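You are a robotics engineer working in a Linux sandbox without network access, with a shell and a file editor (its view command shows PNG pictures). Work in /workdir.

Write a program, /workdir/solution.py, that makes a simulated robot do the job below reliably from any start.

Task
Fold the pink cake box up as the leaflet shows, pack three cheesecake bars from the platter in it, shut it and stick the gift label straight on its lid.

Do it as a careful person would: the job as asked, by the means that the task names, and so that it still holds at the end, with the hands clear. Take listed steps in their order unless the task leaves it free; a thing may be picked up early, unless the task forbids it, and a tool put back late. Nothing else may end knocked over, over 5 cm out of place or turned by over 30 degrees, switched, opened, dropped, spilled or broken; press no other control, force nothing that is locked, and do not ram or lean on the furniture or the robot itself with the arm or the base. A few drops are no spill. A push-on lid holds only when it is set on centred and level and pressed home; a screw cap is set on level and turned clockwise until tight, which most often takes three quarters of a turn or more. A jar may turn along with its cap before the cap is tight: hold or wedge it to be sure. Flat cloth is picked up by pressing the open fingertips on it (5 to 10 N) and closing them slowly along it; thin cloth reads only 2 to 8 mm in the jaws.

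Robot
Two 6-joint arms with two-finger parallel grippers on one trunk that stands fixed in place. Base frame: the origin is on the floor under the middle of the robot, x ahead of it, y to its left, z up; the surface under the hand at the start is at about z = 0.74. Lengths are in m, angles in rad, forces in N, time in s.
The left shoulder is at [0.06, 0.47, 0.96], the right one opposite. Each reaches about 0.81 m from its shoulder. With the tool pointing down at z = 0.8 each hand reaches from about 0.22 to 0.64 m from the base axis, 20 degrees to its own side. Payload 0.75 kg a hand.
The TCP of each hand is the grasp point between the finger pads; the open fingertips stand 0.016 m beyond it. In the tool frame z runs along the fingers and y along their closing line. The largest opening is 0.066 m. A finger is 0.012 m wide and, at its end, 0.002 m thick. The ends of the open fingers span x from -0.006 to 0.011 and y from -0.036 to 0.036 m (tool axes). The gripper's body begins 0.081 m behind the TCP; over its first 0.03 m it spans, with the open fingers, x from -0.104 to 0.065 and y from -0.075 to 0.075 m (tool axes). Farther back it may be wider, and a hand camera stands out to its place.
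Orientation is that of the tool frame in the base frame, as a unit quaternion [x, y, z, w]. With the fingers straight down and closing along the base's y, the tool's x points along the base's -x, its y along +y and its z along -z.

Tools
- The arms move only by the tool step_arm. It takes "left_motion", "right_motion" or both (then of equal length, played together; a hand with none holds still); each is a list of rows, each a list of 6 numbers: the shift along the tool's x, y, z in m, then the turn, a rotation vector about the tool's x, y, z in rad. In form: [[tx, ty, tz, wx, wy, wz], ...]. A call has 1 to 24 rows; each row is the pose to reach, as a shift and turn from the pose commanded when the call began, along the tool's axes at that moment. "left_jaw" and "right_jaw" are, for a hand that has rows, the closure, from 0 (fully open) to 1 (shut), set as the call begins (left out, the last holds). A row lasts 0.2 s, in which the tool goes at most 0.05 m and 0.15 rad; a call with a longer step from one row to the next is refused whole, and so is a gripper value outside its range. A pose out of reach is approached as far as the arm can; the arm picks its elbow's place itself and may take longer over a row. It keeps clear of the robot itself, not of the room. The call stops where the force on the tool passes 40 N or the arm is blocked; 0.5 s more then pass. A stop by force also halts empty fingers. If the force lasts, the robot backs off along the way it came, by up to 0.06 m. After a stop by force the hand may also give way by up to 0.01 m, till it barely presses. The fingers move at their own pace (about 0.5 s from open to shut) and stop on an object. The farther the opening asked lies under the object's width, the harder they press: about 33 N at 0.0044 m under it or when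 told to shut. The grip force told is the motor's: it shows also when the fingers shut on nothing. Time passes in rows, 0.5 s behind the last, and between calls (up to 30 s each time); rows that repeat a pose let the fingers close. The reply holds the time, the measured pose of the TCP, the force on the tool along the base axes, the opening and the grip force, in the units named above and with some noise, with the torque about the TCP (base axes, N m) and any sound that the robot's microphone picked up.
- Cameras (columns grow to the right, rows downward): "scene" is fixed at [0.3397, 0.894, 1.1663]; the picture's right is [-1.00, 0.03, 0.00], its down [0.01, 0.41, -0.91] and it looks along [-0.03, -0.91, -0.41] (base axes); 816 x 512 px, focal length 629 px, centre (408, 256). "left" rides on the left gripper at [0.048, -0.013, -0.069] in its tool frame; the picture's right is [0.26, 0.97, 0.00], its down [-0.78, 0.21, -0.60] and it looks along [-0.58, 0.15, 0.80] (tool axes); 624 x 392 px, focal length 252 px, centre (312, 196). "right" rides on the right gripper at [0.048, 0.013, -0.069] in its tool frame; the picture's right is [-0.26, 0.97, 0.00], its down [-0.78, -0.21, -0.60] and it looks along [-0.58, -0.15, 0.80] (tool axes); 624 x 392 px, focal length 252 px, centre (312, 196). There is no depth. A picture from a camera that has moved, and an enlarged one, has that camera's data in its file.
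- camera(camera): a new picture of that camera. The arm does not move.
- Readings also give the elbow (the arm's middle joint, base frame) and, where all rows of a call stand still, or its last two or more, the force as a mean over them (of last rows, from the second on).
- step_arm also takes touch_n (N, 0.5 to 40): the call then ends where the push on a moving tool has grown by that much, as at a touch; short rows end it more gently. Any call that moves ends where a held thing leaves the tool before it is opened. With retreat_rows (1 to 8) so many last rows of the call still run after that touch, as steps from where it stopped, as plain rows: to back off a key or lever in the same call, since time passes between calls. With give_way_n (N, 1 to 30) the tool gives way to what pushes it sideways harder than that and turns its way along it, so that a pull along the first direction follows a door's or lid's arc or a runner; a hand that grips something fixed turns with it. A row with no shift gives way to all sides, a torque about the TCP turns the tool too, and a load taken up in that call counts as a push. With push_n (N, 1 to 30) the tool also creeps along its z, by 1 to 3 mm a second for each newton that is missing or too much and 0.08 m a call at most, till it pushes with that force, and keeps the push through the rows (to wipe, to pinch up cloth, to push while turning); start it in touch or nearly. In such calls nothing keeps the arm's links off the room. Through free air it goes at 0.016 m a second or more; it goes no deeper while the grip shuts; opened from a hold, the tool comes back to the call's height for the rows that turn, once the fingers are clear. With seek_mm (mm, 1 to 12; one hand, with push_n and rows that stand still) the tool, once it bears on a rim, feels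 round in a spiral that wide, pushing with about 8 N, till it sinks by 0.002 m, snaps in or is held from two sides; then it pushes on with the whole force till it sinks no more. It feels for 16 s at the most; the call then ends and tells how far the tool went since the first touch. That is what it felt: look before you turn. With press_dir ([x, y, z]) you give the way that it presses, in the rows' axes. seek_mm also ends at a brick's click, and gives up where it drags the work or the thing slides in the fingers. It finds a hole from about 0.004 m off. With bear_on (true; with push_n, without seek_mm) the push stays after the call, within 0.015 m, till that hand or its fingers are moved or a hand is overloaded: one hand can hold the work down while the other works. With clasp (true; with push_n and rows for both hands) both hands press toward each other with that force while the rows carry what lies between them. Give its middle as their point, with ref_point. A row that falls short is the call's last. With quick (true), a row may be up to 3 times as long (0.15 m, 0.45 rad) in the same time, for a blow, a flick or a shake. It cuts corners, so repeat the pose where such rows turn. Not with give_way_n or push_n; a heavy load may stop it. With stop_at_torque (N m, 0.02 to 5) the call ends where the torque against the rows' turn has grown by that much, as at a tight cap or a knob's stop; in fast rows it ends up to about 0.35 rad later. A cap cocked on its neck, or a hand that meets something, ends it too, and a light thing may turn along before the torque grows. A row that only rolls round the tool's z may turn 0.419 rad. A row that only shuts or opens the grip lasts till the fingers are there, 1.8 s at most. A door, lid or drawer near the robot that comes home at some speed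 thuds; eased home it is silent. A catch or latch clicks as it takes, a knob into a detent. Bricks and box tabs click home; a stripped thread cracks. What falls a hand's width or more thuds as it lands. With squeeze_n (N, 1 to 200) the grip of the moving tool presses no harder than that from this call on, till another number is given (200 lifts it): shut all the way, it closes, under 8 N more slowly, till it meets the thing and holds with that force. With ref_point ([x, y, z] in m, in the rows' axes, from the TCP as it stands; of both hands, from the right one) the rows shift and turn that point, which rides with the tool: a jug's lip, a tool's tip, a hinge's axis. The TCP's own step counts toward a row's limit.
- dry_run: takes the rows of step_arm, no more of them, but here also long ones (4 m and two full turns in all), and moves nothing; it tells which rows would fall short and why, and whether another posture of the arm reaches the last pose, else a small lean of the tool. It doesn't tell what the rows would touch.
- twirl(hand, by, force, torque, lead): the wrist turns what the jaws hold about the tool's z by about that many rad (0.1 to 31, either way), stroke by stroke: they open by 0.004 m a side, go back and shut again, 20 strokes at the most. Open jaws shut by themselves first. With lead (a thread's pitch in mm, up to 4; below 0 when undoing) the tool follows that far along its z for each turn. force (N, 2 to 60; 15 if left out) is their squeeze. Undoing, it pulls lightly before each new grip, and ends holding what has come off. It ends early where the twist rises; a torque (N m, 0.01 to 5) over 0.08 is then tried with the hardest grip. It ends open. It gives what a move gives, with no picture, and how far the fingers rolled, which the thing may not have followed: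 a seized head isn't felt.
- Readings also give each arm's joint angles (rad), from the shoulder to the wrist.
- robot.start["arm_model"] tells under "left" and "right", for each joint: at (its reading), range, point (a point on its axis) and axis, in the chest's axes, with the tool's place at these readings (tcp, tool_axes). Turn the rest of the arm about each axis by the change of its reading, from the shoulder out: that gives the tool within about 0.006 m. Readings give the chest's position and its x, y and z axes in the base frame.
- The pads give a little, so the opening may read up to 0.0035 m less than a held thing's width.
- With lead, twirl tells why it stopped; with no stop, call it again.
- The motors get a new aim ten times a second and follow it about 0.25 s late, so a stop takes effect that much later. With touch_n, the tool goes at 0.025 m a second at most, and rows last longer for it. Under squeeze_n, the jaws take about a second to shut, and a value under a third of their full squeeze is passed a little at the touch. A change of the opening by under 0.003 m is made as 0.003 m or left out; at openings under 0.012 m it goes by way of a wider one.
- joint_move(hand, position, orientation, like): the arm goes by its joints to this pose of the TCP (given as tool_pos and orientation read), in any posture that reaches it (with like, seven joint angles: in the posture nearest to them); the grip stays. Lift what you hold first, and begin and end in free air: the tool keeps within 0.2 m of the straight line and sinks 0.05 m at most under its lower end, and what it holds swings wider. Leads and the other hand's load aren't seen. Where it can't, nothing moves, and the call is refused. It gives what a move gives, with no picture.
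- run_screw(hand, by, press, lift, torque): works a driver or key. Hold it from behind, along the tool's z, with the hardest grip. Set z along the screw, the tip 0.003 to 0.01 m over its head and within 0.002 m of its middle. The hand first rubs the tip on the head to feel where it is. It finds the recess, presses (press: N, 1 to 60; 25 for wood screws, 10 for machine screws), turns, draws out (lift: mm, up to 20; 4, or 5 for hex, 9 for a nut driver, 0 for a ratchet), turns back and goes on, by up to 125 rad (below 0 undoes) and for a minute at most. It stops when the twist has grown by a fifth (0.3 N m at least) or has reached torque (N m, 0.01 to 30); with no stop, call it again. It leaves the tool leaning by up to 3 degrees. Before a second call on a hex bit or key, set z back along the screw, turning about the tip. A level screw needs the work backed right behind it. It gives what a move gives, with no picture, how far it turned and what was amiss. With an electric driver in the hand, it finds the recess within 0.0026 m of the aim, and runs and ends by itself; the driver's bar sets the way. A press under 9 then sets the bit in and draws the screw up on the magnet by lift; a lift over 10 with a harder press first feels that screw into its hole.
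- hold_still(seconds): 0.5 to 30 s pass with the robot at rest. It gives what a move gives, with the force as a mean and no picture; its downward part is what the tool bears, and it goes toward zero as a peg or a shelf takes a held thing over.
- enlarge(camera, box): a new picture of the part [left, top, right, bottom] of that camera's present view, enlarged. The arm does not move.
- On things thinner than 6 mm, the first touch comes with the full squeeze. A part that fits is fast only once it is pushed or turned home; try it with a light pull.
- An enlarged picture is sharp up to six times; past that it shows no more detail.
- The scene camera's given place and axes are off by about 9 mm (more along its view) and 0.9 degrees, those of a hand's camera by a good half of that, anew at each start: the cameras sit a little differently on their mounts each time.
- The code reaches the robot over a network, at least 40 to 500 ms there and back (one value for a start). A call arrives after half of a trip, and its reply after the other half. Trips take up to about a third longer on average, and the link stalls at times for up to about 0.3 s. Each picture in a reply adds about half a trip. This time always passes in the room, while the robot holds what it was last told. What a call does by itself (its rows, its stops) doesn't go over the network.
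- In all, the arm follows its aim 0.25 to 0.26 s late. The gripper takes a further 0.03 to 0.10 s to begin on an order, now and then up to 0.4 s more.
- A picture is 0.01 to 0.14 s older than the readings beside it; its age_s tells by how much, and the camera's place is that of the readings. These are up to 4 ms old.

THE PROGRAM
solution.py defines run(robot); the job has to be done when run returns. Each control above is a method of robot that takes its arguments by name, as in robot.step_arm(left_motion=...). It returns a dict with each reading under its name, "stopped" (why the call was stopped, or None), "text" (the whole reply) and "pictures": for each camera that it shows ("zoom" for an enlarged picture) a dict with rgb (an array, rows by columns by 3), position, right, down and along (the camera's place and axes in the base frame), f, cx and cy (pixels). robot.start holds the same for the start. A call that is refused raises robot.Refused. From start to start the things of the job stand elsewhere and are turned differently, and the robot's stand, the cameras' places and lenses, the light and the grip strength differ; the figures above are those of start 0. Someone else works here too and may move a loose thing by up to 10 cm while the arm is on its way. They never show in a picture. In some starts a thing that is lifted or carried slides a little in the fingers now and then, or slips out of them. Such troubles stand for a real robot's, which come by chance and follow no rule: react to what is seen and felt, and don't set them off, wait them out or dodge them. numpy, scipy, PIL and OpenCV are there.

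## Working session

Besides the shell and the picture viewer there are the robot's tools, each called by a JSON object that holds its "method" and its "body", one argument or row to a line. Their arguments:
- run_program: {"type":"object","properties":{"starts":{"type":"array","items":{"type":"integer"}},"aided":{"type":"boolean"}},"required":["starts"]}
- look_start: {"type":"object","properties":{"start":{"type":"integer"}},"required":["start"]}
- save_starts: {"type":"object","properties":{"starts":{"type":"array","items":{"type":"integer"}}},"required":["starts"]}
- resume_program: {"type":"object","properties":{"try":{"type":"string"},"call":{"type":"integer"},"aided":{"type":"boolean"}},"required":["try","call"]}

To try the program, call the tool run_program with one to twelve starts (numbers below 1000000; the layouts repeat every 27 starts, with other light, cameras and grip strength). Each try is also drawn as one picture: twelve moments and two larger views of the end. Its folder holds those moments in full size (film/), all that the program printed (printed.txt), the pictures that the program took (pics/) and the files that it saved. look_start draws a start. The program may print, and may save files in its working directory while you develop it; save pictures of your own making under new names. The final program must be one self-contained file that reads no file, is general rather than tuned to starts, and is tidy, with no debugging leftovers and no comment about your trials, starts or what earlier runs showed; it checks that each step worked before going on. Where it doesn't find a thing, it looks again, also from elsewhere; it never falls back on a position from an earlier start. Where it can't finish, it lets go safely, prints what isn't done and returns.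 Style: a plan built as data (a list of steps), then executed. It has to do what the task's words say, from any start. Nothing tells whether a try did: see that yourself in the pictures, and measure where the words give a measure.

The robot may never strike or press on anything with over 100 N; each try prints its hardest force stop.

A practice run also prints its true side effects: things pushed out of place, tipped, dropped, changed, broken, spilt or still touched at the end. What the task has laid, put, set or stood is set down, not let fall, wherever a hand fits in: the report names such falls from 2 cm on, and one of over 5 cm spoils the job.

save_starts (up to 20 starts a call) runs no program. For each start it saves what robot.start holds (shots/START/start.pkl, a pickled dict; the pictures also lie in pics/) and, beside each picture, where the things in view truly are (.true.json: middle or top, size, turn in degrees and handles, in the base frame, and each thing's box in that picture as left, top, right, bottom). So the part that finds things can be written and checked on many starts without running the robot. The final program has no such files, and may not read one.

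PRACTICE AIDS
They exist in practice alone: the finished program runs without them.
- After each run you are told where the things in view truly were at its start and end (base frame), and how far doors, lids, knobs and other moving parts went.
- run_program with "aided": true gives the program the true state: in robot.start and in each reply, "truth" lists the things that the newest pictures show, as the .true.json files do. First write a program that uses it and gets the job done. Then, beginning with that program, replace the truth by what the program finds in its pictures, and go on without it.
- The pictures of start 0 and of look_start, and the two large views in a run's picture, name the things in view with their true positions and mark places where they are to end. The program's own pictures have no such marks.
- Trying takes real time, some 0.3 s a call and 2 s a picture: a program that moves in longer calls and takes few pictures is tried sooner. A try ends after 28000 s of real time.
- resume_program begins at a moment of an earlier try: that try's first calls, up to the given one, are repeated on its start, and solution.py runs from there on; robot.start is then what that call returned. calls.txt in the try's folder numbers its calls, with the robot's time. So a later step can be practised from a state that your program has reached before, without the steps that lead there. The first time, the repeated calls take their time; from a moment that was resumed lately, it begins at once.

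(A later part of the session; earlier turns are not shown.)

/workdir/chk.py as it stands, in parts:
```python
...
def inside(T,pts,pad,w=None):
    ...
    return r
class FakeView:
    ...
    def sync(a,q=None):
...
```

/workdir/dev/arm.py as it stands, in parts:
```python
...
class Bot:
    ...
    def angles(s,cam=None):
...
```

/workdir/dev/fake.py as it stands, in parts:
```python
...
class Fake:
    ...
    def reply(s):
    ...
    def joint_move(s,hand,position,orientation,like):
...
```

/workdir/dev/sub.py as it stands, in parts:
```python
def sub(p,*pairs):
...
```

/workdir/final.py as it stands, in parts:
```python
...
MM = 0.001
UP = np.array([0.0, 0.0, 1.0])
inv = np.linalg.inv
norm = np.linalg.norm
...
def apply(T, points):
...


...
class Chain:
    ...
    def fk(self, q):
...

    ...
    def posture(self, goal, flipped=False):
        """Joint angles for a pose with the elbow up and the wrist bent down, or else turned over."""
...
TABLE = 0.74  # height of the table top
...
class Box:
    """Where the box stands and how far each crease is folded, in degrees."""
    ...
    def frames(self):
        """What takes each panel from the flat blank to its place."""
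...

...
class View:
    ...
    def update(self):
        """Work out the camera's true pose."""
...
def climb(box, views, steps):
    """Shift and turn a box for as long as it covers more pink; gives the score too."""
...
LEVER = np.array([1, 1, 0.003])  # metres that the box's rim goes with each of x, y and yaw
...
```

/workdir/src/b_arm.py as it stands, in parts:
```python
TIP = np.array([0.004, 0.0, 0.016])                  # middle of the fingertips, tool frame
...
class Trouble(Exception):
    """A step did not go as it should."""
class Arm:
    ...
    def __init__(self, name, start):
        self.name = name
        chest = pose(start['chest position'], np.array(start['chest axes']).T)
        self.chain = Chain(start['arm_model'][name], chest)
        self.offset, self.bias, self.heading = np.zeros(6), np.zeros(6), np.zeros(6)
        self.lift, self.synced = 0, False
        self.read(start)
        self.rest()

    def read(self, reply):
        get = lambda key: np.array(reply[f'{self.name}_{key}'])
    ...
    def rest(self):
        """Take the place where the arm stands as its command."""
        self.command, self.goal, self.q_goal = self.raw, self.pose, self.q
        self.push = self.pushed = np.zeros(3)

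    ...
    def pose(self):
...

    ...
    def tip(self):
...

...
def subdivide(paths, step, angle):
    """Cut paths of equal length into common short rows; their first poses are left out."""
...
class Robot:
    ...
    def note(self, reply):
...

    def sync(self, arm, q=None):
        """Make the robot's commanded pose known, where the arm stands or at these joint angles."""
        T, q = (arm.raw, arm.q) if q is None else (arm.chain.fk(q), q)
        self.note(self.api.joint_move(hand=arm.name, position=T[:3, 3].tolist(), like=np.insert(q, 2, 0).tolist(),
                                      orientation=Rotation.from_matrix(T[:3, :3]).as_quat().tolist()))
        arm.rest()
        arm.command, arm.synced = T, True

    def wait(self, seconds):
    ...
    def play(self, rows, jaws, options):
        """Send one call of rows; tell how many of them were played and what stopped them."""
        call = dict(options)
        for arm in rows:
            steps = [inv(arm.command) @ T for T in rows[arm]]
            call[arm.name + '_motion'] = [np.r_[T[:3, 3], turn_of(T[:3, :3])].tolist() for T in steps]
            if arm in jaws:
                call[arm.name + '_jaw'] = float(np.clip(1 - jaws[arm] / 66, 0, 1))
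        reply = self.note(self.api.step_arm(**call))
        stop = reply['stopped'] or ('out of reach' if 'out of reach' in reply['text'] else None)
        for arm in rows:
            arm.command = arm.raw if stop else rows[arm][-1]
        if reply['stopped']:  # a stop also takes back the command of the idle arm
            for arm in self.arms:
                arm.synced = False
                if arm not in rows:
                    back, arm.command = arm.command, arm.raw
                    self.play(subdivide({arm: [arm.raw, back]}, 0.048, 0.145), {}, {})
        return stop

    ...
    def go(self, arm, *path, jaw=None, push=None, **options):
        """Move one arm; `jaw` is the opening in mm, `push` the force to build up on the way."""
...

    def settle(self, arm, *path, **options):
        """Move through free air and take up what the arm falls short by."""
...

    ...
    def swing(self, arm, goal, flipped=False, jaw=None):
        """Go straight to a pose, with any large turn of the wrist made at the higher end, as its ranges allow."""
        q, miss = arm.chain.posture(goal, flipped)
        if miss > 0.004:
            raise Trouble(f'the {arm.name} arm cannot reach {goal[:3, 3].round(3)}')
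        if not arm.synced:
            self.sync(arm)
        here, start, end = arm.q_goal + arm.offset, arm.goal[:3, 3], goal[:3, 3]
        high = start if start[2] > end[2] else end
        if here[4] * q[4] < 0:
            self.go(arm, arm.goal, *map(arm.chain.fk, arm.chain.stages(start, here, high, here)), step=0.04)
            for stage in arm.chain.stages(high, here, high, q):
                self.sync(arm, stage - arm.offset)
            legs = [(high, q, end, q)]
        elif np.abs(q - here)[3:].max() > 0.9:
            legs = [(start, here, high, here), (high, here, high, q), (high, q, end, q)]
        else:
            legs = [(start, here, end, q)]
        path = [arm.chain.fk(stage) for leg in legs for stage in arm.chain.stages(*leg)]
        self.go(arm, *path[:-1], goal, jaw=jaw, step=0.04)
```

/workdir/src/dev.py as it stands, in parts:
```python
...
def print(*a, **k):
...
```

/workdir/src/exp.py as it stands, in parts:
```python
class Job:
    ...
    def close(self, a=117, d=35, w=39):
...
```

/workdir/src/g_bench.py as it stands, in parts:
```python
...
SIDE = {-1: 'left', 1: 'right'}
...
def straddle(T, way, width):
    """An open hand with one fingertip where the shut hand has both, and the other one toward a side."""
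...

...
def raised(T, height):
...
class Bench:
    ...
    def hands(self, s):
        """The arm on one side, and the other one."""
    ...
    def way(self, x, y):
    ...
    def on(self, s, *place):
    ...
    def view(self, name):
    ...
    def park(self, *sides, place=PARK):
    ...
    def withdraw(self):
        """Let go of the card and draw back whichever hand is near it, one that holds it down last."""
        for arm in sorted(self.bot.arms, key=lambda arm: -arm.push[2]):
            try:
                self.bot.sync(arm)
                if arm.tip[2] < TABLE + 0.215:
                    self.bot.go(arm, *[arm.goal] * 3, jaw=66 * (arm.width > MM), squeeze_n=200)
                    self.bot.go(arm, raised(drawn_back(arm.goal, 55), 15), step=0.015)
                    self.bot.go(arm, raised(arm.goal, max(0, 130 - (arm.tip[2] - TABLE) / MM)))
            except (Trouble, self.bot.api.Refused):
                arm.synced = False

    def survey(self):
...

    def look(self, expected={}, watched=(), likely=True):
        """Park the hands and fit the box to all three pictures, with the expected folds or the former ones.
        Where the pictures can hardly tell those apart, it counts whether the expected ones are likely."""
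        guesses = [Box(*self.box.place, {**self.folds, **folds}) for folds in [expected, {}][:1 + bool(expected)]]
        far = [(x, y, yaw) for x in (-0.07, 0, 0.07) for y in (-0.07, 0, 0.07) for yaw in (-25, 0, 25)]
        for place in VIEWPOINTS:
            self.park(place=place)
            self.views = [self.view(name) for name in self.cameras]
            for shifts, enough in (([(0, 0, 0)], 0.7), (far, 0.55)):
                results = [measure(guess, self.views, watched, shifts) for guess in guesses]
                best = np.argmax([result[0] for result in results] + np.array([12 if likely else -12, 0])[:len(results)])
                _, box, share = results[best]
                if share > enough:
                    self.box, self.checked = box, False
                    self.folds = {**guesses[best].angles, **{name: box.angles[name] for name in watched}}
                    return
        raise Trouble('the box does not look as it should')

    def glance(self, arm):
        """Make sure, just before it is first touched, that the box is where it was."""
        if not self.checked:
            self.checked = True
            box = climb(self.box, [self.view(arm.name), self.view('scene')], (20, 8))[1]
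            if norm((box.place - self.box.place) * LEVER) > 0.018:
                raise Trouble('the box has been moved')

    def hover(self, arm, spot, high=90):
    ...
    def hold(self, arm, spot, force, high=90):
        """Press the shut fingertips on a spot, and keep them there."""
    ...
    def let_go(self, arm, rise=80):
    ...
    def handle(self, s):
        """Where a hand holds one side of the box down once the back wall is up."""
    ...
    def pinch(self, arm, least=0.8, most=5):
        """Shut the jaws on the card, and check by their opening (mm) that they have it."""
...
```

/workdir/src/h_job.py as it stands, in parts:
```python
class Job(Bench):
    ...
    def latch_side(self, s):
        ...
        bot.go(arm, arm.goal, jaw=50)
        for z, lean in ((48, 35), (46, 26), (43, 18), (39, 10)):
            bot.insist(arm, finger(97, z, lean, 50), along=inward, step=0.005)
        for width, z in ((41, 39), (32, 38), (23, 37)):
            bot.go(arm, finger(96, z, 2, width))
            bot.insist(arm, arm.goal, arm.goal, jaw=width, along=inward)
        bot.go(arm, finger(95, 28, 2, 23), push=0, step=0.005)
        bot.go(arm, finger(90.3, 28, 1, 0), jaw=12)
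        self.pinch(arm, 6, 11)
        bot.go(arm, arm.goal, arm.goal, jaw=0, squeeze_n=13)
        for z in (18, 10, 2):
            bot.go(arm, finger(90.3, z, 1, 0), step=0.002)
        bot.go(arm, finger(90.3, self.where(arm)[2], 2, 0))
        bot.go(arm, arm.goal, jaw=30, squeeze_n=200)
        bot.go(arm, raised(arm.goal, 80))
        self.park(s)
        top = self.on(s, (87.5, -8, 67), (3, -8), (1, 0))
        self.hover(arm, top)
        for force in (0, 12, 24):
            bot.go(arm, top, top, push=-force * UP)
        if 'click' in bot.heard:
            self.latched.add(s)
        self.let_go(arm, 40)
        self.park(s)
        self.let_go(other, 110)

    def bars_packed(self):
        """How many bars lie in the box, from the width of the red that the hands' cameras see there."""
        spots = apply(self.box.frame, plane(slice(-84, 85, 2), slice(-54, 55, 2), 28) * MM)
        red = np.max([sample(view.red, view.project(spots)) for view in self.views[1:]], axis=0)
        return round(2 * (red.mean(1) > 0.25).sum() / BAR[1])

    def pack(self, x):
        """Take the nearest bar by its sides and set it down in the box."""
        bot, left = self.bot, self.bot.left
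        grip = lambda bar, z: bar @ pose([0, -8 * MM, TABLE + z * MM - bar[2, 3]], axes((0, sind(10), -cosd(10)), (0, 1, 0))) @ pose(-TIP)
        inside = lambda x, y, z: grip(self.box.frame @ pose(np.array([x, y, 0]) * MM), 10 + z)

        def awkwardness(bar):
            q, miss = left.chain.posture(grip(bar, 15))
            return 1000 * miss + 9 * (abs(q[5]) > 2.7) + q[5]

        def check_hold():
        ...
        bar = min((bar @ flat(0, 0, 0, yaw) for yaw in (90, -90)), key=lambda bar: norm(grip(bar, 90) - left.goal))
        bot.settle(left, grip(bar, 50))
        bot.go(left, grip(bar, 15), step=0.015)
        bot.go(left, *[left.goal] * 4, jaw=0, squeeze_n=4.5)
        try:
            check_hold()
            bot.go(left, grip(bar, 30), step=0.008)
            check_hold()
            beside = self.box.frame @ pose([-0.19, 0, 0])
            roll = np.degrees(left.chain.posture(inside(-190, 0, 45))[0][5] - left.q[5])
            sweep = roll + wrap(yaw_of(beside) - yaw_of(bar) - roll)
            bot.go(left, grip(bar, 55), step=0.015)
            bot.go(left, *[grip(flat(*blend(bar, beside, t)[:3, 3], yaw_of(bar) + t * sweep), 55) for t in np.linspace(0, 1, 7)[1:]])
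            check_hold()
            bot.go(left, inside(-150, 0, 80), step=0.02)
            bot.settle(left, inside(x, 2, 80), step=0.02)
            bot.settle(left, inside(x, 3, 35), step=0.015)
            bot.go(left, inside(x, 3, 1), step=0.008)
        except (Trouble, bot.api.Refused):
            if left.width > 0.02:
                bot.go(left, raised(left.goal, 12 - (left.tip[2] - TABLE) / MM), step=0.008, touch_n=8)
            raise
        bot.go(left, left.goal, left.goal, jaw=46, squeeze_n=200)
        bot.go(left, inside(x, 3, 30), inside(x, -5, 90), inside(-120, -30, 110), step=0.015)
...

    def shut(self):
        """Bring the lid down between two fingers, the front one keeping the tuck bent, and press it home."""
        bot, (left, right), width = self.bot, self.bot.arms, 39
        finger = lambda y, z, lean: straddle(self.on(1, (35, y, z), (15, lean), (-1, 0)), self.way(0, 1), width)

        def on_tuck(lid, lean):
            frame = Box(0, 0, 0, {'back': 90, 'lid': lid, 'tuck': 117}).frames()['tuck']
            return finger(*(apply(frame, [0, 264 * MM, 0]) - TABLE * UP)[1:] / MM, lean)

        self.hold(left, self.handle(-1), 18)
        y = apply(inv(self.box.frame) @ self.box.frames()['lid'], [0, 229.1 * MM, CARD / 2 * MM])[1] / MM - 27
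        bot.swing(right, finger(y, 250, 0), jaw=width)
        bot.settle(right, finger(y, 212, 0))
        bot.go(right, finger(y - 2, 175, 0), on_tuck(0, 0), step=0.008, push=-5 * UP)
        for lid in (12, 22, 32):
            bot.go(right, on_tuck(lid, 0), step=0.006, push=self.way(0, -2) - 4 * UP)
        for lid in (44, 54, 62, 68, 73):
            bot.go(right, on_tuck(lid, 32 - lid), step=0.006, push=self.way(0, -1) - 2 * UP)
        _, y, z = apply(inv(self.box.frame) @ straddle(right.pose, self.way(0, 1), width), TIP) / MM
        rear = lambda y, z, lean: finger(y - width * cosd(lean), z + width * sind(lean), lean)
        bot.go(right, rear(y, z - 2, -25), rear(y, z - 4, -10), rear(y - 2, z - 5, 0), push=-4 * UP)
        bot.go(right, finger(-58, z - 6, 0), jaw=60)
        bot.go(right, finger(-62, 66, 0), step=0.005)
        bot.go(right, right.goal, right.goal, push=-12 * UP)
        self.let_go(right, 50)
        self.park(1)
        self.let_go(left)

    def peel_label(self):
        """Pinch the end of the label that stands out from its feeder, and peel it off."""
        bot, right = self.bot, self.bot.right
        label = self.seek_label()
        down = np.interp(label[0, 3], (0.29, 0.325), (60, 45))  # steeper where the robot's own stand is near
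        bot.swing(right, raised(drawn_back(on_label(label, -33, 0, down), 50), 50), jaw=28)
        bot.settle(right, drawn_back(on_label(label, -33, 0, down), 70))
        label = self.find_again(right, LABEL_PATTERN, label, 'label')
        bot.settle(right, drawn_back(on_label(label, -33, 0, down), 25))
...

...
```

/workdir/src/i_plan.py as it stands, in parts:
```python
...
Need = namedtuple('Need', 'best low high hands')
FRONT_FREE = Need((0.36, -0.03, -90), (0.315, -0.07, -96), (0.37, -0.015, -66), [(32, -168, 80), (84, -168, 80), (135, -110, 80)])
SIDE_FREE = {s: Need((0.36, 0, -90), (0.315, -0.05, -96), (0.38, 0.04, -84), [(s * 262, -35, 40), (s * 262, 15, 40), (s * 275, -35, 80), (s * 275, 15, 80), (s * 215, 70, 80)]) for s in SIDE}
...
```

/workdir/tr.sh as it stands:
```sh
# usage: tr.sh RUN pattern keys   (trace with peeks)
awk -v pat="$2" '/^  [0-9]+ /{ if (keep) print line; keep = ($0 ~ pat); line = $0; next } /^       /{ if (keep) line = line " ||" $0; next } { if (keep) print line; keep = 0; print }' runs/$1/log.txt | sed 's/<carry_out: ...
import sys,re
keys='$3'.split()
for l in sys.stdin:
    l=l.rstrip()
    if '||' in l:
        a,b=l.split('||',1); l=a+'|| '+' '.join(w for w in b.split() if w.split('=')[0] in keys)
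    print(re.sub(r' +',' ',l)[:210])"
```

View /tmp/m.png

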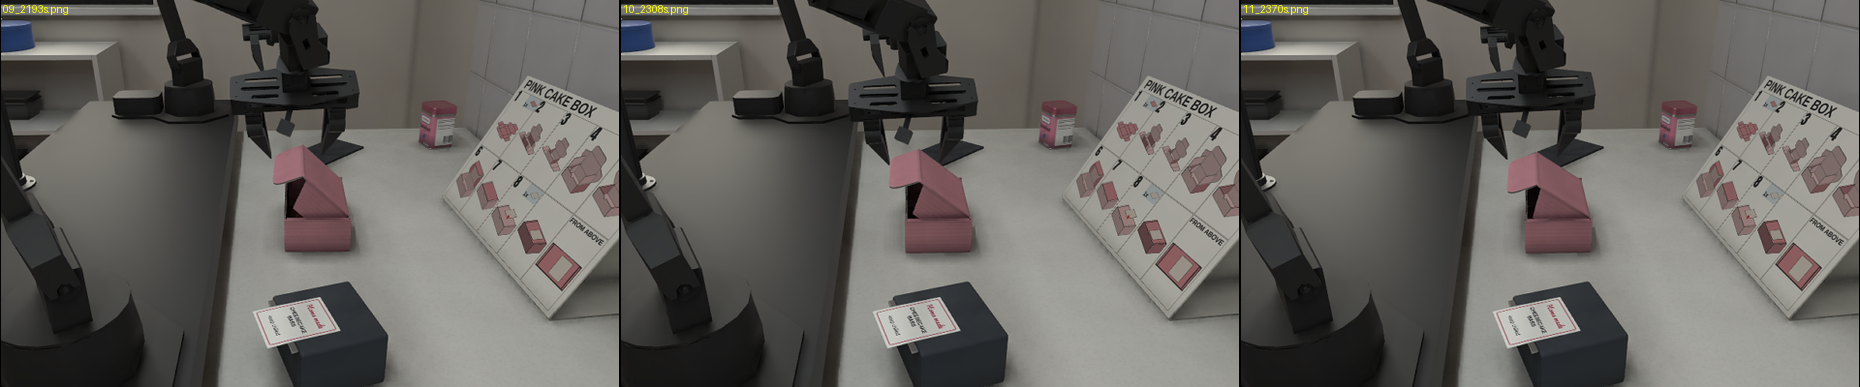

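```bash
cd /workdir; sh tr.sh 078_start3 "step (pinch:[0-9]+<)?latch_side" "LO LT LI F B LFE LBE" | cut -c1-200; sh tr.sh 080_start8 "step (pinch:[0-9]+<)?latch_side" "LO LT LI F B LFE LBE" | cut -c1-200
```

```text
resume /workdir/ck/813.40_0.2905_0.2899.pkl /workdir/ck/813.40_0.2903_0.2900.pkl
LOOK 500 3844/0.93 cpu 0.4 err [ 4.6 -1.2 -0.1] LFE+5 RFE+8 || F=81 B=81 LFE=79 LBE=82 LO=44 LT=42 LI=24
LIFT right 1.6
 510 latch_side:1313 L[-283.9 -31.8 234. ] F[0 0 0] w66.0 || F=81 B=81 LFE=79 LBE=82 LO=44 LT=42 LI=24
 518 latch_side:1313 L[-211.3 -19.7 128.6] F[-2 0 1] w66.0 || F=81 B=81 LFE=79 LBE=82 LO=44 LT=42 LI=24
 520 latch_side:1314 L[-176.2 -19.2 75.7] F[-1 -1 0] w66.0 || F=81 B=81 LFE=79 LBE=82 LO=44 LT=42 LI=24
 522 latch_side:1314 L[-174.5 -20. 74.5] F[ 0 -1 0] w66.0 || F=81 B=81 LFE=79 LBE=82 LO=44 LT=42 LI=24
 524 latch_side:1314 L[-174.3 -21. 74.4] F[2 0 0] w66.0 || F=81 B=81 LFE=79 LBE=82 LO=44 LT=42 LI=24
 526 latch_side:1315 L[-102.4 -21.8 59.7] F[-3 -1 1] w66.0 || F=80 B=80 LFE=84 LBE=84 LO=69 LT=54 LI=42
 528 latch_side:1316 L[-87. -22.1 61.1] F[-2 0 1] w66.0 || F=80 B=80 LFE=84 LBE=84 LO=69 LT=55 LI=44
 530 latch_side:1317 L[-92.2 -23.4 61.4] F[2 1 0] w66.0 || F=80 B=80 LFE=82 LBE=82 LO=61 LT=56 LI=46
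 532 latch_side:1318 L[-92.8 -23.1 62. ] F[ 0 0 -1] w50.1 || F=80 B=80 LFE=84 LBE=84 LO=69 LT=54 LI=45
 534 latch_side:1320 L[-81. -21.6 63.5] F[-3 -1 2] w50.1 || F=80 B=80 LFE=88 LBE=88 LO=82 LT=48 LI=39
 536 latch_side:1320 L[-79.7 -21.6 63.5] F[-4 -1 -1] w50.1 || F=80 B=80 LFE=88 LBE=88 LO=84 LT=47 LI=38
 538 latch_side:1320 L[-77.2 -22.8 65. ] F[-3 0 -1] w50.1 || F=80 B=80 LFE=89 LBE=89 LO=87 LT=44 LI=35
 540 latch_side:1320 L[-72.3 -24.1 62.1] F[-3 0 2] w50.1 || F=80 B=80 LFE=91 LBE=92 LO=90 LT=47 LI=39
 542 latch_side:1320 L[-72.1 -24.2 61.9] F[-3 -1 3] w50.1 || F=80 B=80 LFE=91 LBE=92 LO=90 LT=47 LI=39
 544 latch_side:1320 L[-73.5 -24.1 61.2] F[-2 -2 2] w49.9 || F=80 B=80 LFE=89 LBE=89 LO=89 LT=49 LI=40
 546 latch_side:1320 L[-73.5 -24.1 61.2] F[-2 0 2] w50.1 || F=80 B=80 LFE=89 LBE=89 LO=89 LT=49 LI=40
 548 latch_side:1320 L[-73.6 -23.2 54.1] F[-2 -1 0] w49.9 || F=80 B=80 LFE=89 LBE=89 LO=87 LT=58 LI=46
 550 latch_side:1320 L[-73.9 -22.8 47.2] F[-2 -2 1] w49.9 || F=80 B=80 LFE=89 LBE=89 LO=87 LT=64 LI=52
 552 latch_side:1320 L[-72.8 -22.5 46.9] F[-3 -1 2] w50.1 || F=80 B=80 LFE=89 LBE=89 LO=87 LT=64 LI=52
 554 latch_side:1322 L[-74. -23.6 43.7] F[-2 0 2] w50.1 || F=80 B=80 LFE=89 LBE=89 LO=86 LT=67 LI=57
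 556 latch_side:1323 L[-74.5 -23.7 43.7] F[-3 -1 3] w39.6 || F=81 B=80 LFE=94 LBE=95 LO=91 LT=64 LI=63
 558 latch_side:1323 L[-74.5 -23.7 43.6] F[-3 -1 4] w39.6 || F=81 B=80 LFE=94 LBE=95 LO=91 LT=64 LI=63
 560 latch_side:1323 L[-74.5 -23.7 43.6] F[-3 -1 2] w39.6 || F=81 B=80 LFE=94 LBE=95 LO=91 LT=64 LI=63
 562 latch_side:1323 L[-74.5 -23.6 43.5] F[-2 -1 3] w39.6 || F=81 B=80 LFE=94 LBE=95 LO=91 LT=65 LI=63
 564 latch_side:1322 L[-79.4 -23.4 39.6] F[ 4 1 -1] w42.3 || F=81 B=80 LFE=89 LBE=89 LO=88 LT=71 LI=64
 566 latch_side:1323 L[-81.1 -23.5 39.9] F[ 2 1 -2] w30.4 || F=81 B=80 LFE=89 LBE=89 LO=88 LT=69 LI=74
 568 latch_side:1323 L[-81. -23.5 40. ] F[ 1 1 -1] w30.4 || F=81 B=80 LFE=89 LBE=89 LO=88 LT=69 LI=74
 570 latch_side:1322 L[-82. -23.9 39.9] F[ 5 3 -1] w30.4 || F=81 B=80 LFE=89 LBE=89 LO=88 LT=69 LI=75
 572 latch_side:1323 L[-84.7 -24. 39.9] F[3 1 1] w22.5 || F=81 B=80 LFE=89 LBE=89 LO=89 LT=69 LI=85
 574 latch_side:1324 L[-85.6 -24.2 31.2] F[ 1 -1 3] w22.1 || F=81 B=80 LFE=89 LBE=89 LO=89 LT=68 LI=95
 576 latch_side:1325 L[-89. -24.2 30. ] F[8 2 0] w13.6 || F=81 B=81 LFE=89 LBE=90 LO=90 LT=67 LI=106
 578 pinch:1101<latch_side:1326 L[-90.9 -24.2 29.6] F[ 6 1 -3] w8.3 || F=82 B=81 LFE=90 LBE=90 LO=90 LT=68 LI=112
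 580 latch_side:1327 L[-90.9 -24.2 29.7] F[ 6 0 -2] w8.5 || F=82 B=82 LFE=90 LBE=90 LO=90 LT=67 LI=113
 582 latch_side:1329 L[-90.7 -24.1 29.7] F[-3 -3 16] w8.5 || F=82 B=82 LFE=90 LBE=90 LO=90 LT=66 LI=114
 584 latch_side:1329 L[-90.8 -22.7 21.4] F[-2 -2 16] w8.7 || F=82 B=82 LFE=90 LBE=90 LO=90 LT=67 LI=113
 586 latch_side:1329 L[-90.6 -21.8 13.9] F[-3 -2 17] w9.0 || F=82 B=82 LFE=90 LBE=90 LO=90 LT=68 LI=112
 588 latch_side:1330 L[-90.8 -21.8 13. ] F[8 1 1] w8.7 || F=82 B=82 LFE=90 LBE=90 LO=90 LT=68 LI=112
 590 latch_side:1331 L[-90.8 -21.7 13.1] F[0 0 0] w29.9 || F=82 B=82 LFE=89 LBE=89 LO=89 LT=65 LI=104
 592 latch_side:1332 L[-96.5 -20.4 93.2] F[ 0 0 -2] w29.7 || F=82 B=82 LFE=81 LBE=82 LO=51 LT=42 LI=66
 615 latch_side:1337 L[-85.7 -7.9 69.7] F[-2 -1 2] w0.0 || F=82 B=82 LFE=82 LBE=82 LO=53 LT=46 LI=71
 617 latch_side:1337 L[-84.4 -7.8 69.1] F[ 1 0 13] w0.0 || F=82 B=82 LFE=85 LBE=84 LO=54 LT=41 LI=75
 619 latch_side:1337 L[-82.2 -7.7 68.3] F[ 6 1 23] w0.0 || F=82 B=82 LFE=89 LBE=88 LO=57 LT=35 LI=82
LOOK 637 3526/0.76 3512/0.83 cpu 2.2 err [ 4.5 -0.6 -0.1] LFE+9 LBE+8 LO+15 LT+51 LI+24 RFE+8 || F=82 B=82 LFE=81 LBE=82 LO=55 LT=39 LI=66
PRINT FAILED 12 latch the left wall it did not work in 1 tries
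PRINT END 12 t=936 real 297 | F=82 B=82 LFE=81 LBE=82 LO=55 LT=39 LI=66 RFE=79 RBE=81 RI=22 | 0.337 -0.029 -87 tilt 0
resume /workdir/ck/946.80_0.2953_0.2974.pkl /workdir/ck/946.80_0.2953_0.2973.pkl
LOOK 489 3491/0.96 cpu 0.5 err [ 1.3 -1.4 0.2] LFE+7 || F=83 B=82 LFE=81 LBE=82 LO=44 LT=47 LI=22
LIFT right -0.2
 497 latch_side:1313 L[-255.2 -54.4 237.3] F[0 1 0] w66.1 || F=82.7 B=82.2 LFE=81.0 LBE=81.5 LO=43.6 LT=47.0 LI=21.7
 505 latch_side:1313 L[-212.6 -13.6 131.5] F[ 0 -1 0] w66.1 || F=82.7 B=82.2 LFE=81.0 LBE=81.5 LO=43.6 LT=47.0 LI=21.7
 507 latch_side:1314 L[-177.7 -14. 77.2] F[-1 -1 1] w66.1 || F=82.7 B=82.2 LFE=81.0 LBE=81.4 LO=43.6 LT=46.9 LI=21.7
 509 latch_side:1314 L[-175. -15. 77.5] F[ 0 -1 0] w66.1 || F=82.7 B=82.2 LFE=81.0 LBE=81.4 LO=43.6 LT=46.9 LI=21.7
 511 latch_side:1314 L[-176.6 -19.2 75.5] F[1 1 0] w66.1 || F=82.7 B=82.2 LFE=81.0 LBE=81.4 LO=43.6 LT=46.9 LI=21.7
 513 latch_side:1315 L[-98.5 -26.2 58. ] F[-3 0 1] w66.1 || F=82.1 B=81.0 LFE=85.5 LBE=85.2 LO=71.2 LT=57.0 LI=39.0
 515 latch_side:1316 L[-84.2 -26.8 60.3] F[-2 -1 3] w66.1 || F=82.1 B=81.0 LFE=85.2 LBE=84.8 LO=69.7 LT=58.1 LI=40.9
 517 latch_side:1317 L[-90.6 -25.4 59.1] F[ 2 1 -1] w66.1 || F=82.1 B=81.0 LFE=83.1 LBE=82.5 LO=60.8 LT=60.3 LI=44.4
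 519 latch_side:1318 L[-91.3 -25.5 59.6] F[ 0 1 -1] w50.2 || F=81.9 B=80.6 LFE=84.7 LBE=84.1 LO=67.7 LT=58.8 LI=43.7
 521 latch_side:1320 L[-79. -25.5 59.7] F[-3 -2 1] w50.2 || F=81.9 B=80.5 LFE=87.9 LBE=87.8 LO=82.5 LT=53.2 LI=38.0
 523 latch_side:1320 L[-77.8 -25.6 60. ] F[-3 0 2] w50.2 || F=81.9 B=80.5 LFE=88.3 LBE=88.2 LO=84.2 LT=52.3 LI=37.1
 525 latch_side:1320 L[-75.7 -26.6 60.7] F[-2 0 1] w50.2 || F=81.9 B=80.5 LFE=88.9 LBE=88.8 LO=86.9 LT=50.6 LI=35.2
 527 latch_side:1320 L[-72.2 -27.6 56.5] F[-2 -1 1] w50.0 || F=81.9 B=80.5 LFE=89.3 LBE=89.2 LO=88.7 LT=56.2 LI=38.5
 529 latch_side:1320 L[-72. -27.6 56.4] F[-2 -1 1] w50.2 || F=81.9 B=80.5 LFE=89.3 LBE=89.2 LO=88.8 LT=56.0 LI=38.5
 531 latch_side:1320 L[-73.4 -28.2 55.8] F[-1 0 0] w50.0 || F=81.9 B=80.5 LFE=89.0 LBE=88.9 LO=87.4 LT=57.5 LI=39.7
 533 latch_side:1320 L[-74.5 -27.7 55.1] F[-1 -1 1] w50.0 || F=81.9 B=80.5 LFE=88.6 LBE=88.5 LO=85.6 LT=58.8 LI=41.1
 535 latch_side:1320 L[-75.3 -26.5 48.9] F[-1 -2 2] w50.0 || F=81.9 B=80.5 LFE=87.9 LBE=87.9 LO=82.5 LT=64.6 LI=48.9
 537 latch_side:1320 L[-75.3 -26.5 48.8] F[-2 0 1] w50.0 || F=81.9 B=80.5 LFE=87.9 LBE=87.8 LO=82.5 LT=64.6 LI=49.0
 539 latch_side:1320 L[-73.8 -26.8 48.9] F[-2 -1 1] w50.4 || F=81.9 B=80.5 LFE=88.3 LBE=88.1 LO=84.0 LT=63.5 LI=48.5
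 541 latch_side:1320 L[-71.7 -27. 43.5] F[-2 -1 2] w50.0 || F=81.9 B=80.5 LFE=88.7 LBE=88.6 LO=86.2 LT=69.0 LI=50.4
 543 latch_side:1322 L[-73.2 -28.2 39. ] F[-1 -1 2] w50.0 || F=81.9 B=80.6 LFE=88.8 LBE=88.7 LO=86.6 LT=67.4 LI=60.7
 545 latch_side:1323 L[-74.3 -27.6 38.7] F[-2 -1 2] w41.0 || F=82.0 B=81.0 LFE=89.1 LBE=89.1 LO=88.1 LT=71.3 LI=61.6
 547 latch_side:1323 L[-74.2 -27.6 38.7] F[-2 0 2] w41.0 || F=82.0 B=81.0 LFE=89.2 LBE=89.1 LO=88.2 LT=71.3 LI=61.5
 549 latch_side:1323 L[-74. -27.5 38.7] F[0 0 2] w41.2 || F=82.0 B=81.0 LFE=89.2 LBE=89.2 LO=88.4 LT=71.3 LI=61.4
 551 latch_side:1323 L[-74. -27.5 38.5] F[-1 1 3] w41.2 || F=82.0 B=81.0 LFE=89.2 LBE=89.4 LO=88.5 LT=71.4 LI=61.3
 553 latch_side:1322 L[-79.5 -28.3 34.7] F[ 4 1 -1] w41.2 || F=82.0 B=81.1 LFE=89.1 LBE=89.0 LO=87.9 LT=73.3 LI=67.8
 555 latch_side:1323 L[-80.2 -28.4 34.4] F[ 4 1 -1] w32.6 || F=82.0 B=81.2 LFE=89.1 LBE=89.1 LO=88.2 LT=73.3 LI=73.1
 557 latch_side:1322 L[-82.5 -28.6 33.4] F[ 4 2 -1] w32.6 || F=82.0 B=81.2 LFE=89.2 LBE=89.1 LO=88.4 LT=73.4 LI=77.3
 559 latch_side:1323 L[-83.1 -29. 33.4] F[ 6 3 -1] w22.9 || F=82.0 B=81.3 LFE=89.2 LBE=89.2 LO=88.7 LT=73.1 LI=84.8
 561 latch_side:1323 L[-83.7 -28.8 33.5] F[ 4 0 -2] w22.9 || F=82.0 B=81.4 LFE=89.2 LBE=89.2 LO=88.7 LT=73.2 LI=85.5
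 563 latch_side:1324 L[-85.6 -28.7 26. ] F[ 0 -1 2] w22.7 || F=82.0 B=81.5 LFE=89.3 LBE=89.3 LO=89.0 LT=73.2 LI=91.8
 565 latch_side:1325 L[-87.2 -28.6 25.2] F[7 2 2] w13.5 || F=82.1 B=81.8 LFE=89.4 LBE=89.4 LO=89.4 LT=72.2 LI=101.2
 567 pinch:1101<latch_side:1326 L[-89.4 -28.5 25.6] F[6 1 0] w8.5 || F=82.3 B=82.2 LFE=89.5 LBE=89.5 LO=89.9 LT=69.6 LI=110.5
 569 latch_side:1327 L[-89.4 -28.6 25.6] F[5 1 0] w8.6 || F=82.3 B=82.3 LFE=89.5 LBE=89.5 LO=89.9 LT=69.5 LI=110.5
 571 latch_side:1329 L[-89.3 -28.2 25.5] F[-2 -3 16] w8.6 || F=82.4 B=82.4 LFE=89.5 LBE=89.5 LO=89.9 LT=69.6 LI=110.4
 573 latch_side:1329 L[-89.2 -27.5 23.5] F[-6 -6 23] w9.0 || F=82.6 B=82.6 LFE=89.6 LBE=89.6 LO=90.0 LT=72.0 LI=108.1
 575 latch_side:1329 L[-89.5 -25.4 11.6] F[-3 -4 20] w9.0 || F=82.8 B=82.9 LFE=89.5 LBE=89.5 LO=89.7 LT=76.8 LI=103.5
 577 latch_side:1330 L[-89.4 -25.5 11.1] F[7 2 1] w8.8 || F=82.9 B=82.9 LFE=89.5 LBE=89.5 LO=89.7 LT=77.5 LI=102.8
 579 latch_side:1331 L[-90.1 -26.2 11.3] F[-1 -1 -1] w29.9 || F=82.9 B=82.9 LFE=89.5 LBE=89.5 LO=89.6 LT=76.8 LI=102.4
 581 latch_side:1332 L[-94.4 -26.7 85.3] F[ 0 1 -2] w29.9 || F=82.9 B=82.9 LFE=89.5 LBE=89.5 LO=89.6 LT=76.8 LI=102.4
 604 latch_side:1337 L[-83.4 -6.9 70.8] F[0 0 1] w0.0 || F=82.9 B=82.9 LFE=89.5 LBE=89.5 LO=89.6 LT=76.7 LI=102.4
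 606 latch_side:1337 L[-84.8 -8. 67.2] F[ 2 0 12] w0.0 || F=83.0 B=82.9 LFE=89.4 LBE=89.4 LO=89.6 LT=79.5 LI=99.8
 608 latch_side:1337 L[-84.8 -7.6 66.5] F[ 2 1 21] w0.0 heard: click, click || F=86.8 B=86.6 LFE=89.5 LBE=89.5 LO=89.5 LT=86.2 LI=93.2
LOOK 626 3175/0.88 3154/0.89 cpu 2.4 err [ 1. -1.5 0.1] || F=88 B=88 LFE=90 LBE=90 LO=90 LT=87 LI=92
== call 627 t=1118 next 13:crease the right wall | F=88 B=88 LFE=90 LBE=90 LO=90 LT=87 LI=92 RFE=78 RBE=82 RI=22 | 0.361 0.001 -88 tilt 0
PRINT END 13 t=1118 real 405 | F=88 B=88 LFE=90 LBE=90 LO=90 LT=87 LI=92 RFE=78 RBE=82 RI=22 | 0.361 0.001 -88 tilt 0
```

```bash
cd /workdir; cat dev/sub.py; cat > /tmp/e1.py <<'EOF'
import sys; sys.path.insert(0,'dev')
from sub import sub
sub('src/b_arm.py', '''    def sync(self, arm, q=None):
        """Make the robot's commanded pose known, where the arm stands or at these joint angles."""
        T, q = (arm.raw, arm.q) if q is None else (arm.chain.fk(q), q)
        self.note(self.api.joint_move(hand=arm.name, position=T[:3, 3].tolist(), like=np.insert(q, 2, 0).tolist(),
                                      orientation=Rotation.from_matrix(T[:3, :3]).as_quat().tolist()))
        arm.rest()
        arm.command, arm.synced = T, True
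''', '''    def aim(self, arm, T, q):
        """Go to a pose by the joints, which also makes it the robot's commanded pose."""
        self.note(self.api.joint_move(hand=arm.name, position=T[:3, 3].tolist(), like=np.insert(q, 2, 0).tolist(),
                                      orientation=Rotation.from_matrix(T[:3, :3]).as_quat().tolist()))
        arm.command, arm.anchored = T, True

    def anchor(self, arm):
        """Make the commanded pose known, by one that leaves the arm where it stands."""
        try:
            self.aim(arm, pose(UP * 5 * MM) @ arm.raw, arm.q)
        except self.api.Refused:
            arm.command, arm.anchored = arm.raw, False
''')
sub('src/b_arm.py', '''        for arm in rows:
            arm.command = arm.raw if stop else rows[arm][-1]
        if reply['stopped']:  # a stop also takes back the command of the idle arm
            for arm in self.arms:
                arm.synced = False
                if arm not in rows:
                    back, arm.command = arm.command, arm.raw
                    self.play(subdivide({arm: [arm.raw, back]}, 0.048, 0.145), {}, {})
        return stop
''', '''        for arm in rows:
            arm.command = rows[arm][-1]
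            if stop:
                self.anchor(arm)
        for arm in self.arms:
            if reply['stopped'] and arm not in rows:  # a stop also takes back the command of the idle arm
                former = arm.command
                self.anchor(arm)
                self.play(subdivide({arm: [arm.command, former]}, 0.048, 0.145), {}, {})
        return stop
''')
sub('src/b_arm.py', '''        self.lift, self.synced = 0, False
        self.read(start)
        self.rest()
''', '''        self.read(start)
        self.lift, self.command, self.anchored = 0, self.raw, False
        self.rest()
''')
sub('src/b_arm.py', '''        """Take the place where the arm stands as its command."""
        self.command, self.goal, self.q_goal = self.raw, self.pose, self.q
''', '''        """Take the place where the arm stands as its goal."""
        self.goal, self.q_goal = self.pose, self.q
''')
sub('src/b_arm.py', '''        if not arm.synced:
            self.sync(arm)
''', '''        if not arm.anchored:
            self.anchor(arm)
''')
sub('src/b_arm.py', '''                self.sync(arm, stage - arm.offset)
''', '''                self.aim(arm, arm.chain.fk(stage - arm.offset), stage - arm.offset)
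                arm.rest()
''')
sub('src/g_bench.py', '''            try:
                self.bot.sync(arm)
                if arm.tip[2] < TABLE + 0.215:
''', '''            self.bot.anchor(arm)
            arm.rest()
            try:
                if arm.tip[2] < TABLE + 0.215:
''')
sub('src/g_bench.py', '''            except (Trouble, self.bot.api.Refused):
                arm.synced = False
''', '''            except (Trouble, self.bot.api.Refused) as trouble:
                print(f'drawing back: {trouble}')
''')
sub('src/g_bench.py', '''    def look(self, expected={}, watched=(), likely=True):
''', '''    def look(self, expected={}, watched=(), likely=True, sides=()):
''')
sub('src/g_bench.py', '''            self.park(place=place)
''', '''            self.park(*sides, place=place)
''')
sub('src/g_bench.py', '''    def glance(self, arm):
        """Make sure, just before it is first touched, that the box is where it was."""
        if not self.checked:
            self.checked = True
            box = climb(self.box, [self.view(arm.name), self.view('scene')], (20, 8))[1]
            if norm((box.place - self.box.place) * LEVER) > 0.018:
                raise Trouble('the box has been moved')
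''', '''    def has_moved(self, arm):
        """Whether the box has left its place, as a hand and the scene camera see it."""
        box = climb(self.box, [self.view(arm.name), self.view('scene')], (20, 8))[1]
        return norm((box.place - self.box.place) * LEVER) > 0.018

    def glance(self, arm):
        """Make sure, just before it is first touched, that the box is where it was."""
        if not self.checked:
            self.checked = True
            if self.has_moved(arm):
                raise Trouble('the box has been moved')
''')
sub('src/h_job.py', '''        self.pinch(arm, 6, 11)
        bot.go(arm, arm.goal, arm.goal, jaw=0, squeeze_n=13)
''', '''        self.pinch(arm, 6, 11)
        if not self.latched:
            bot.go(arm, arm.goal, arm.goal, jaw=0, squeeze_n=5, push=-3 * UP)
            self.square_walls(-s)
        bot.go(arm, arm.goal, arm.goal, jaw=0, squeeze_n=13, push=0)
''')
sub('src/h_job.py', '''        if 'click' in bot.heard:
            self.latched.add(s)
        self.let_go(arm, 40)
        self.park(s)
        self.let_go(other, 110)
''', '''        self.let_go(arm, 40)
        self.park(s)
        self.let_go(other, 110)
        if 'click' not in bot.heard:
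            self.folds.update({f'{SIDE[s]} outer': 51, f'{SIDE[s]} top': 40, f'{SIDE[s]} inner': 66})
            raise Trouble('the tabs did not click')
        self.latched.add(s)

    def square_walls(self, s):
        """Draw the front and the back wall upright, by pressing on their ears at one side while the jaws close."""
        bot, arm = self.bot, self.hands(s)[0]
        over = lambda x, z: self.on(s, (x, 0, z), (52, 0), (1, 0))
        self.let_go(arm, 85)
        bot.go(arm, self.on(s, (95, -35, 100), (52, -10), (1, 0)))
        bot.settle(arm, over(90, 78), jaw=66)
        bot.go(arm, over(84, 60), step=0.008)
        bot.go(arm, arm.goal, arm.goal, push=-14 * UP)
        for width in (56, 46, 38):
            bot.go(arm, arm.goal, jaw=width)
''')
sub('src/h_job.py', '''            beside = self.box.frame @ pose([-0.19, 0, 0])
            roll = np.degrees(left.chain.posture(inside(-190, 0, 45))[0][5] - left.q[5])
''', '''            beside = self.box.frame @ pose([-0.27, -0.01, 0])
            roll = np.degrees(left.chain.posture(inside(-270, -10, 45))[0][5] - left.q[5])
''')
sub('src/h_job.py', '''            bot.go(left, inside(-150, 0, 80), step=0.02)
            bot.settle''', '''            bot.go(left, inside(-170, -10, 80), step=0.02)
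            if self.has_moved(left):
                self.look(sides=(1,))
            bot.settle''')
src=open('src/h_job.py').read()
a=src.index('    def shut(self):'); b=src.index('    def peel_label')
src=src[:a]+'''    def shut(self):
        """Bend the tuck with one finger, lower the lid with both between the jaws, and press it home."""
        bot, (left, right), backward = self.bot, self.bot.arms, self.way(0, 1)
        finger = lambda y, z, lean: self.on(1, (35, y, z), (15, lean), (-1, 0))
        start, bent = self.box.angles['lid'], self.box.angles['tuck']
        steep = np.clip(start, 0, 35)

        def on_tuck(lid, tuck, width):
            frame = Box(0, 0, 0, {'back': 90, 'lid': lid, 'tuck': tuck}).frames()['tuck']
            return straddle(finger(*(apply(frame, [0, 264 * MM, 0]) - TABLE * UP)[1:] / MM, -max(steep, lid - 35)), backward, width)

        self.hold(left, self.handle(-1), 18)
        bot.swing(right, raised(on_tuck(start, bent, 52), 55), jaw=52)
        bot.settle(right, raised(on_tuck(start, bent, 52), 18))
        start = min(start, 45)
        bot.go(right, on_tuck(start, max(bent, 90), 52), on_tuck(start, 117, 52), step=0.008, push=-5 * UP)
        for lid, tuck, width in ((8, 122, 42), (16, 128, 35), (24, 135, 30)):
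            bot.go(right, on_tuck(max(lid, start), tuck, width), jaw=width, step=0.006, push=-2 * backward - 4 * UP)
        for lid in (35, 45, 55, 65, 73):
            bot.go(right, on_tuck(max(lid, start), 135, 30), step=0.006, push=-backward - 2 * UP)
        _, y, z = apply(inv(self.box.frame) @ straddle(right.pose, backward, 30), TIP) / MM
        for drop, lean, width in ((2, -26, 39), (4, -15, 52), (5, 0, 60)):
            bot.go(right, straddle(finger(y, z - drop, lean), -backward, width), jaw=width, push=-4 * UP)
        bot.go(right, finger(-42, 66, 0), step=0.005)
        bot.go(right, right.goal, right.goal, push=-12 * UP)
        self.let_go(right, 50)
        self.park(1)
        self.let_go(left)

'''+src[b:]
open('src/h_job.py','w').write(src)
sub('src/i_plan.py', '''FRONT_FREE = Need((0.36, -0.03, -90), (0.315, -0.07, -96), (0.37, -0.015, -66), [(32, -168, 80), (84, -168, 80), (135, -110, 80)])''',
 '''FRONT_FREE = Need((0.365, -0.05, -90), (0.31, -0.09, -92), (0.375, -0.045, -52), [(32, -188, 80), (84, -188, 80), (-141, -92, 40)])''')
EOF
python3 /tmp/e1.py; grep -n "sync" src/*.py chk.py dev/*.py | grep -v exp.py
```

```text
def sub(p,*pairs):
    p='/workdir/'+p; s=open(p).read()
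    for a,b in pairs:
        assert a in s,(p,a); s=s.replace(a,b)
    open(p,'w').write(s)
src/b_arm.py:21:        self.lift, self.synced = 0, False
src/b_arm.py:95:    def sync(self, arm, q=None):
src/b_arm.py:101:        arm.command, arm.synced = T, True
src/b_arm.py:120:                arm.synced = False
src/b_arm.py:176:        if not arm.synced:
src/b_arm.py:177:            self.sync(arm)
src/b_arm.py:183:                self.sync(arm, stage - arm.offset)
src/dev.py:21:        if f.f_code.co_name not in ('go', 'swing', 'settle', 'move', 'insist', 'sync', 'play', 'wait', '<lambda>', '<listcomp>', 'view', 'g'): names.append(f'{f.f_code.co_name}:{f.f_lineno}')
src/g_bench.py:76:                self.bot.sync(arm)
src/g_bench.py:82:                arm.synced = False
chk.py:11:    while f.f_code.co_name in ('go','swing','settle','move','insist','sync','pinch','<lambda>'): f=f.f_back
chk.py:69:    def sync(a,q=None):
chk.py:70:        a.synced=True
chk.py:73:    bot.move=move; bot.sync=sync; bot.wait=wait
chk.py:78:        a=job.hands(s)[0]; sync(a,a.chain.posture(hand_pose(AHEAD,s,*PARK))[0])
chk.py:89:                    a=job.hands(s)[0]; a.push=np.zeros(3); sync(a,a.chain.posture(hand_pose(AHEAD,s,*PARK))[0])
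dev/arm.py:71:    def sync(s,a):
dev/exp2.py:5:    R.dq=np.radians([1.01,-0.12,0.15,-2.37,-0.8,0.4]); L.dq=np.radians([0.44,-0.2,0.55,-0.21,-1.87,-1.38]); b.sync(L); b.sync(R)
dev/exp3.py:10:        b.sync(b.left); b.sync(b.right)
dev/exp_aided_v1.py:10:        b.sync(b.left); b.sync(b.right)Traceback (most recent call last):
  File "/tmp/e1.py", line 3, in <module>
    sub('src/b_arm.py', '''    def sync(self, arm, q=None):
    ~~~^^^^^^^^^^^^^^^^^^^^^^^^^^^^^^^^^^^^^^^^^^^^^^^^^^^^
            """Make the robot's commanded pose known, where the arm stands or at these joint angles."""
            ^^^^^^^^^^^^^^^^^^^^^^^^^^^^^^^^^^^^^^^^^^^^^^^^^^^^^^^^^^^^^^^^^^^^^^^^^^^^^^^^^^^^^^^^^^^
    ...<16 lines>...
                arm.command, arm.anchored = arm.raw, False
                ^^^^^^^^^^^^^^^^^^^^^^^^^^^^^^^^^^^^^^^^^^
    ''')
    ^^^^
  File "/workdir/dev/sub.py", line 3, in sub
    for a,b in pairs:
        ^^^
ValueError: too many values to unpack (expected 2)
```

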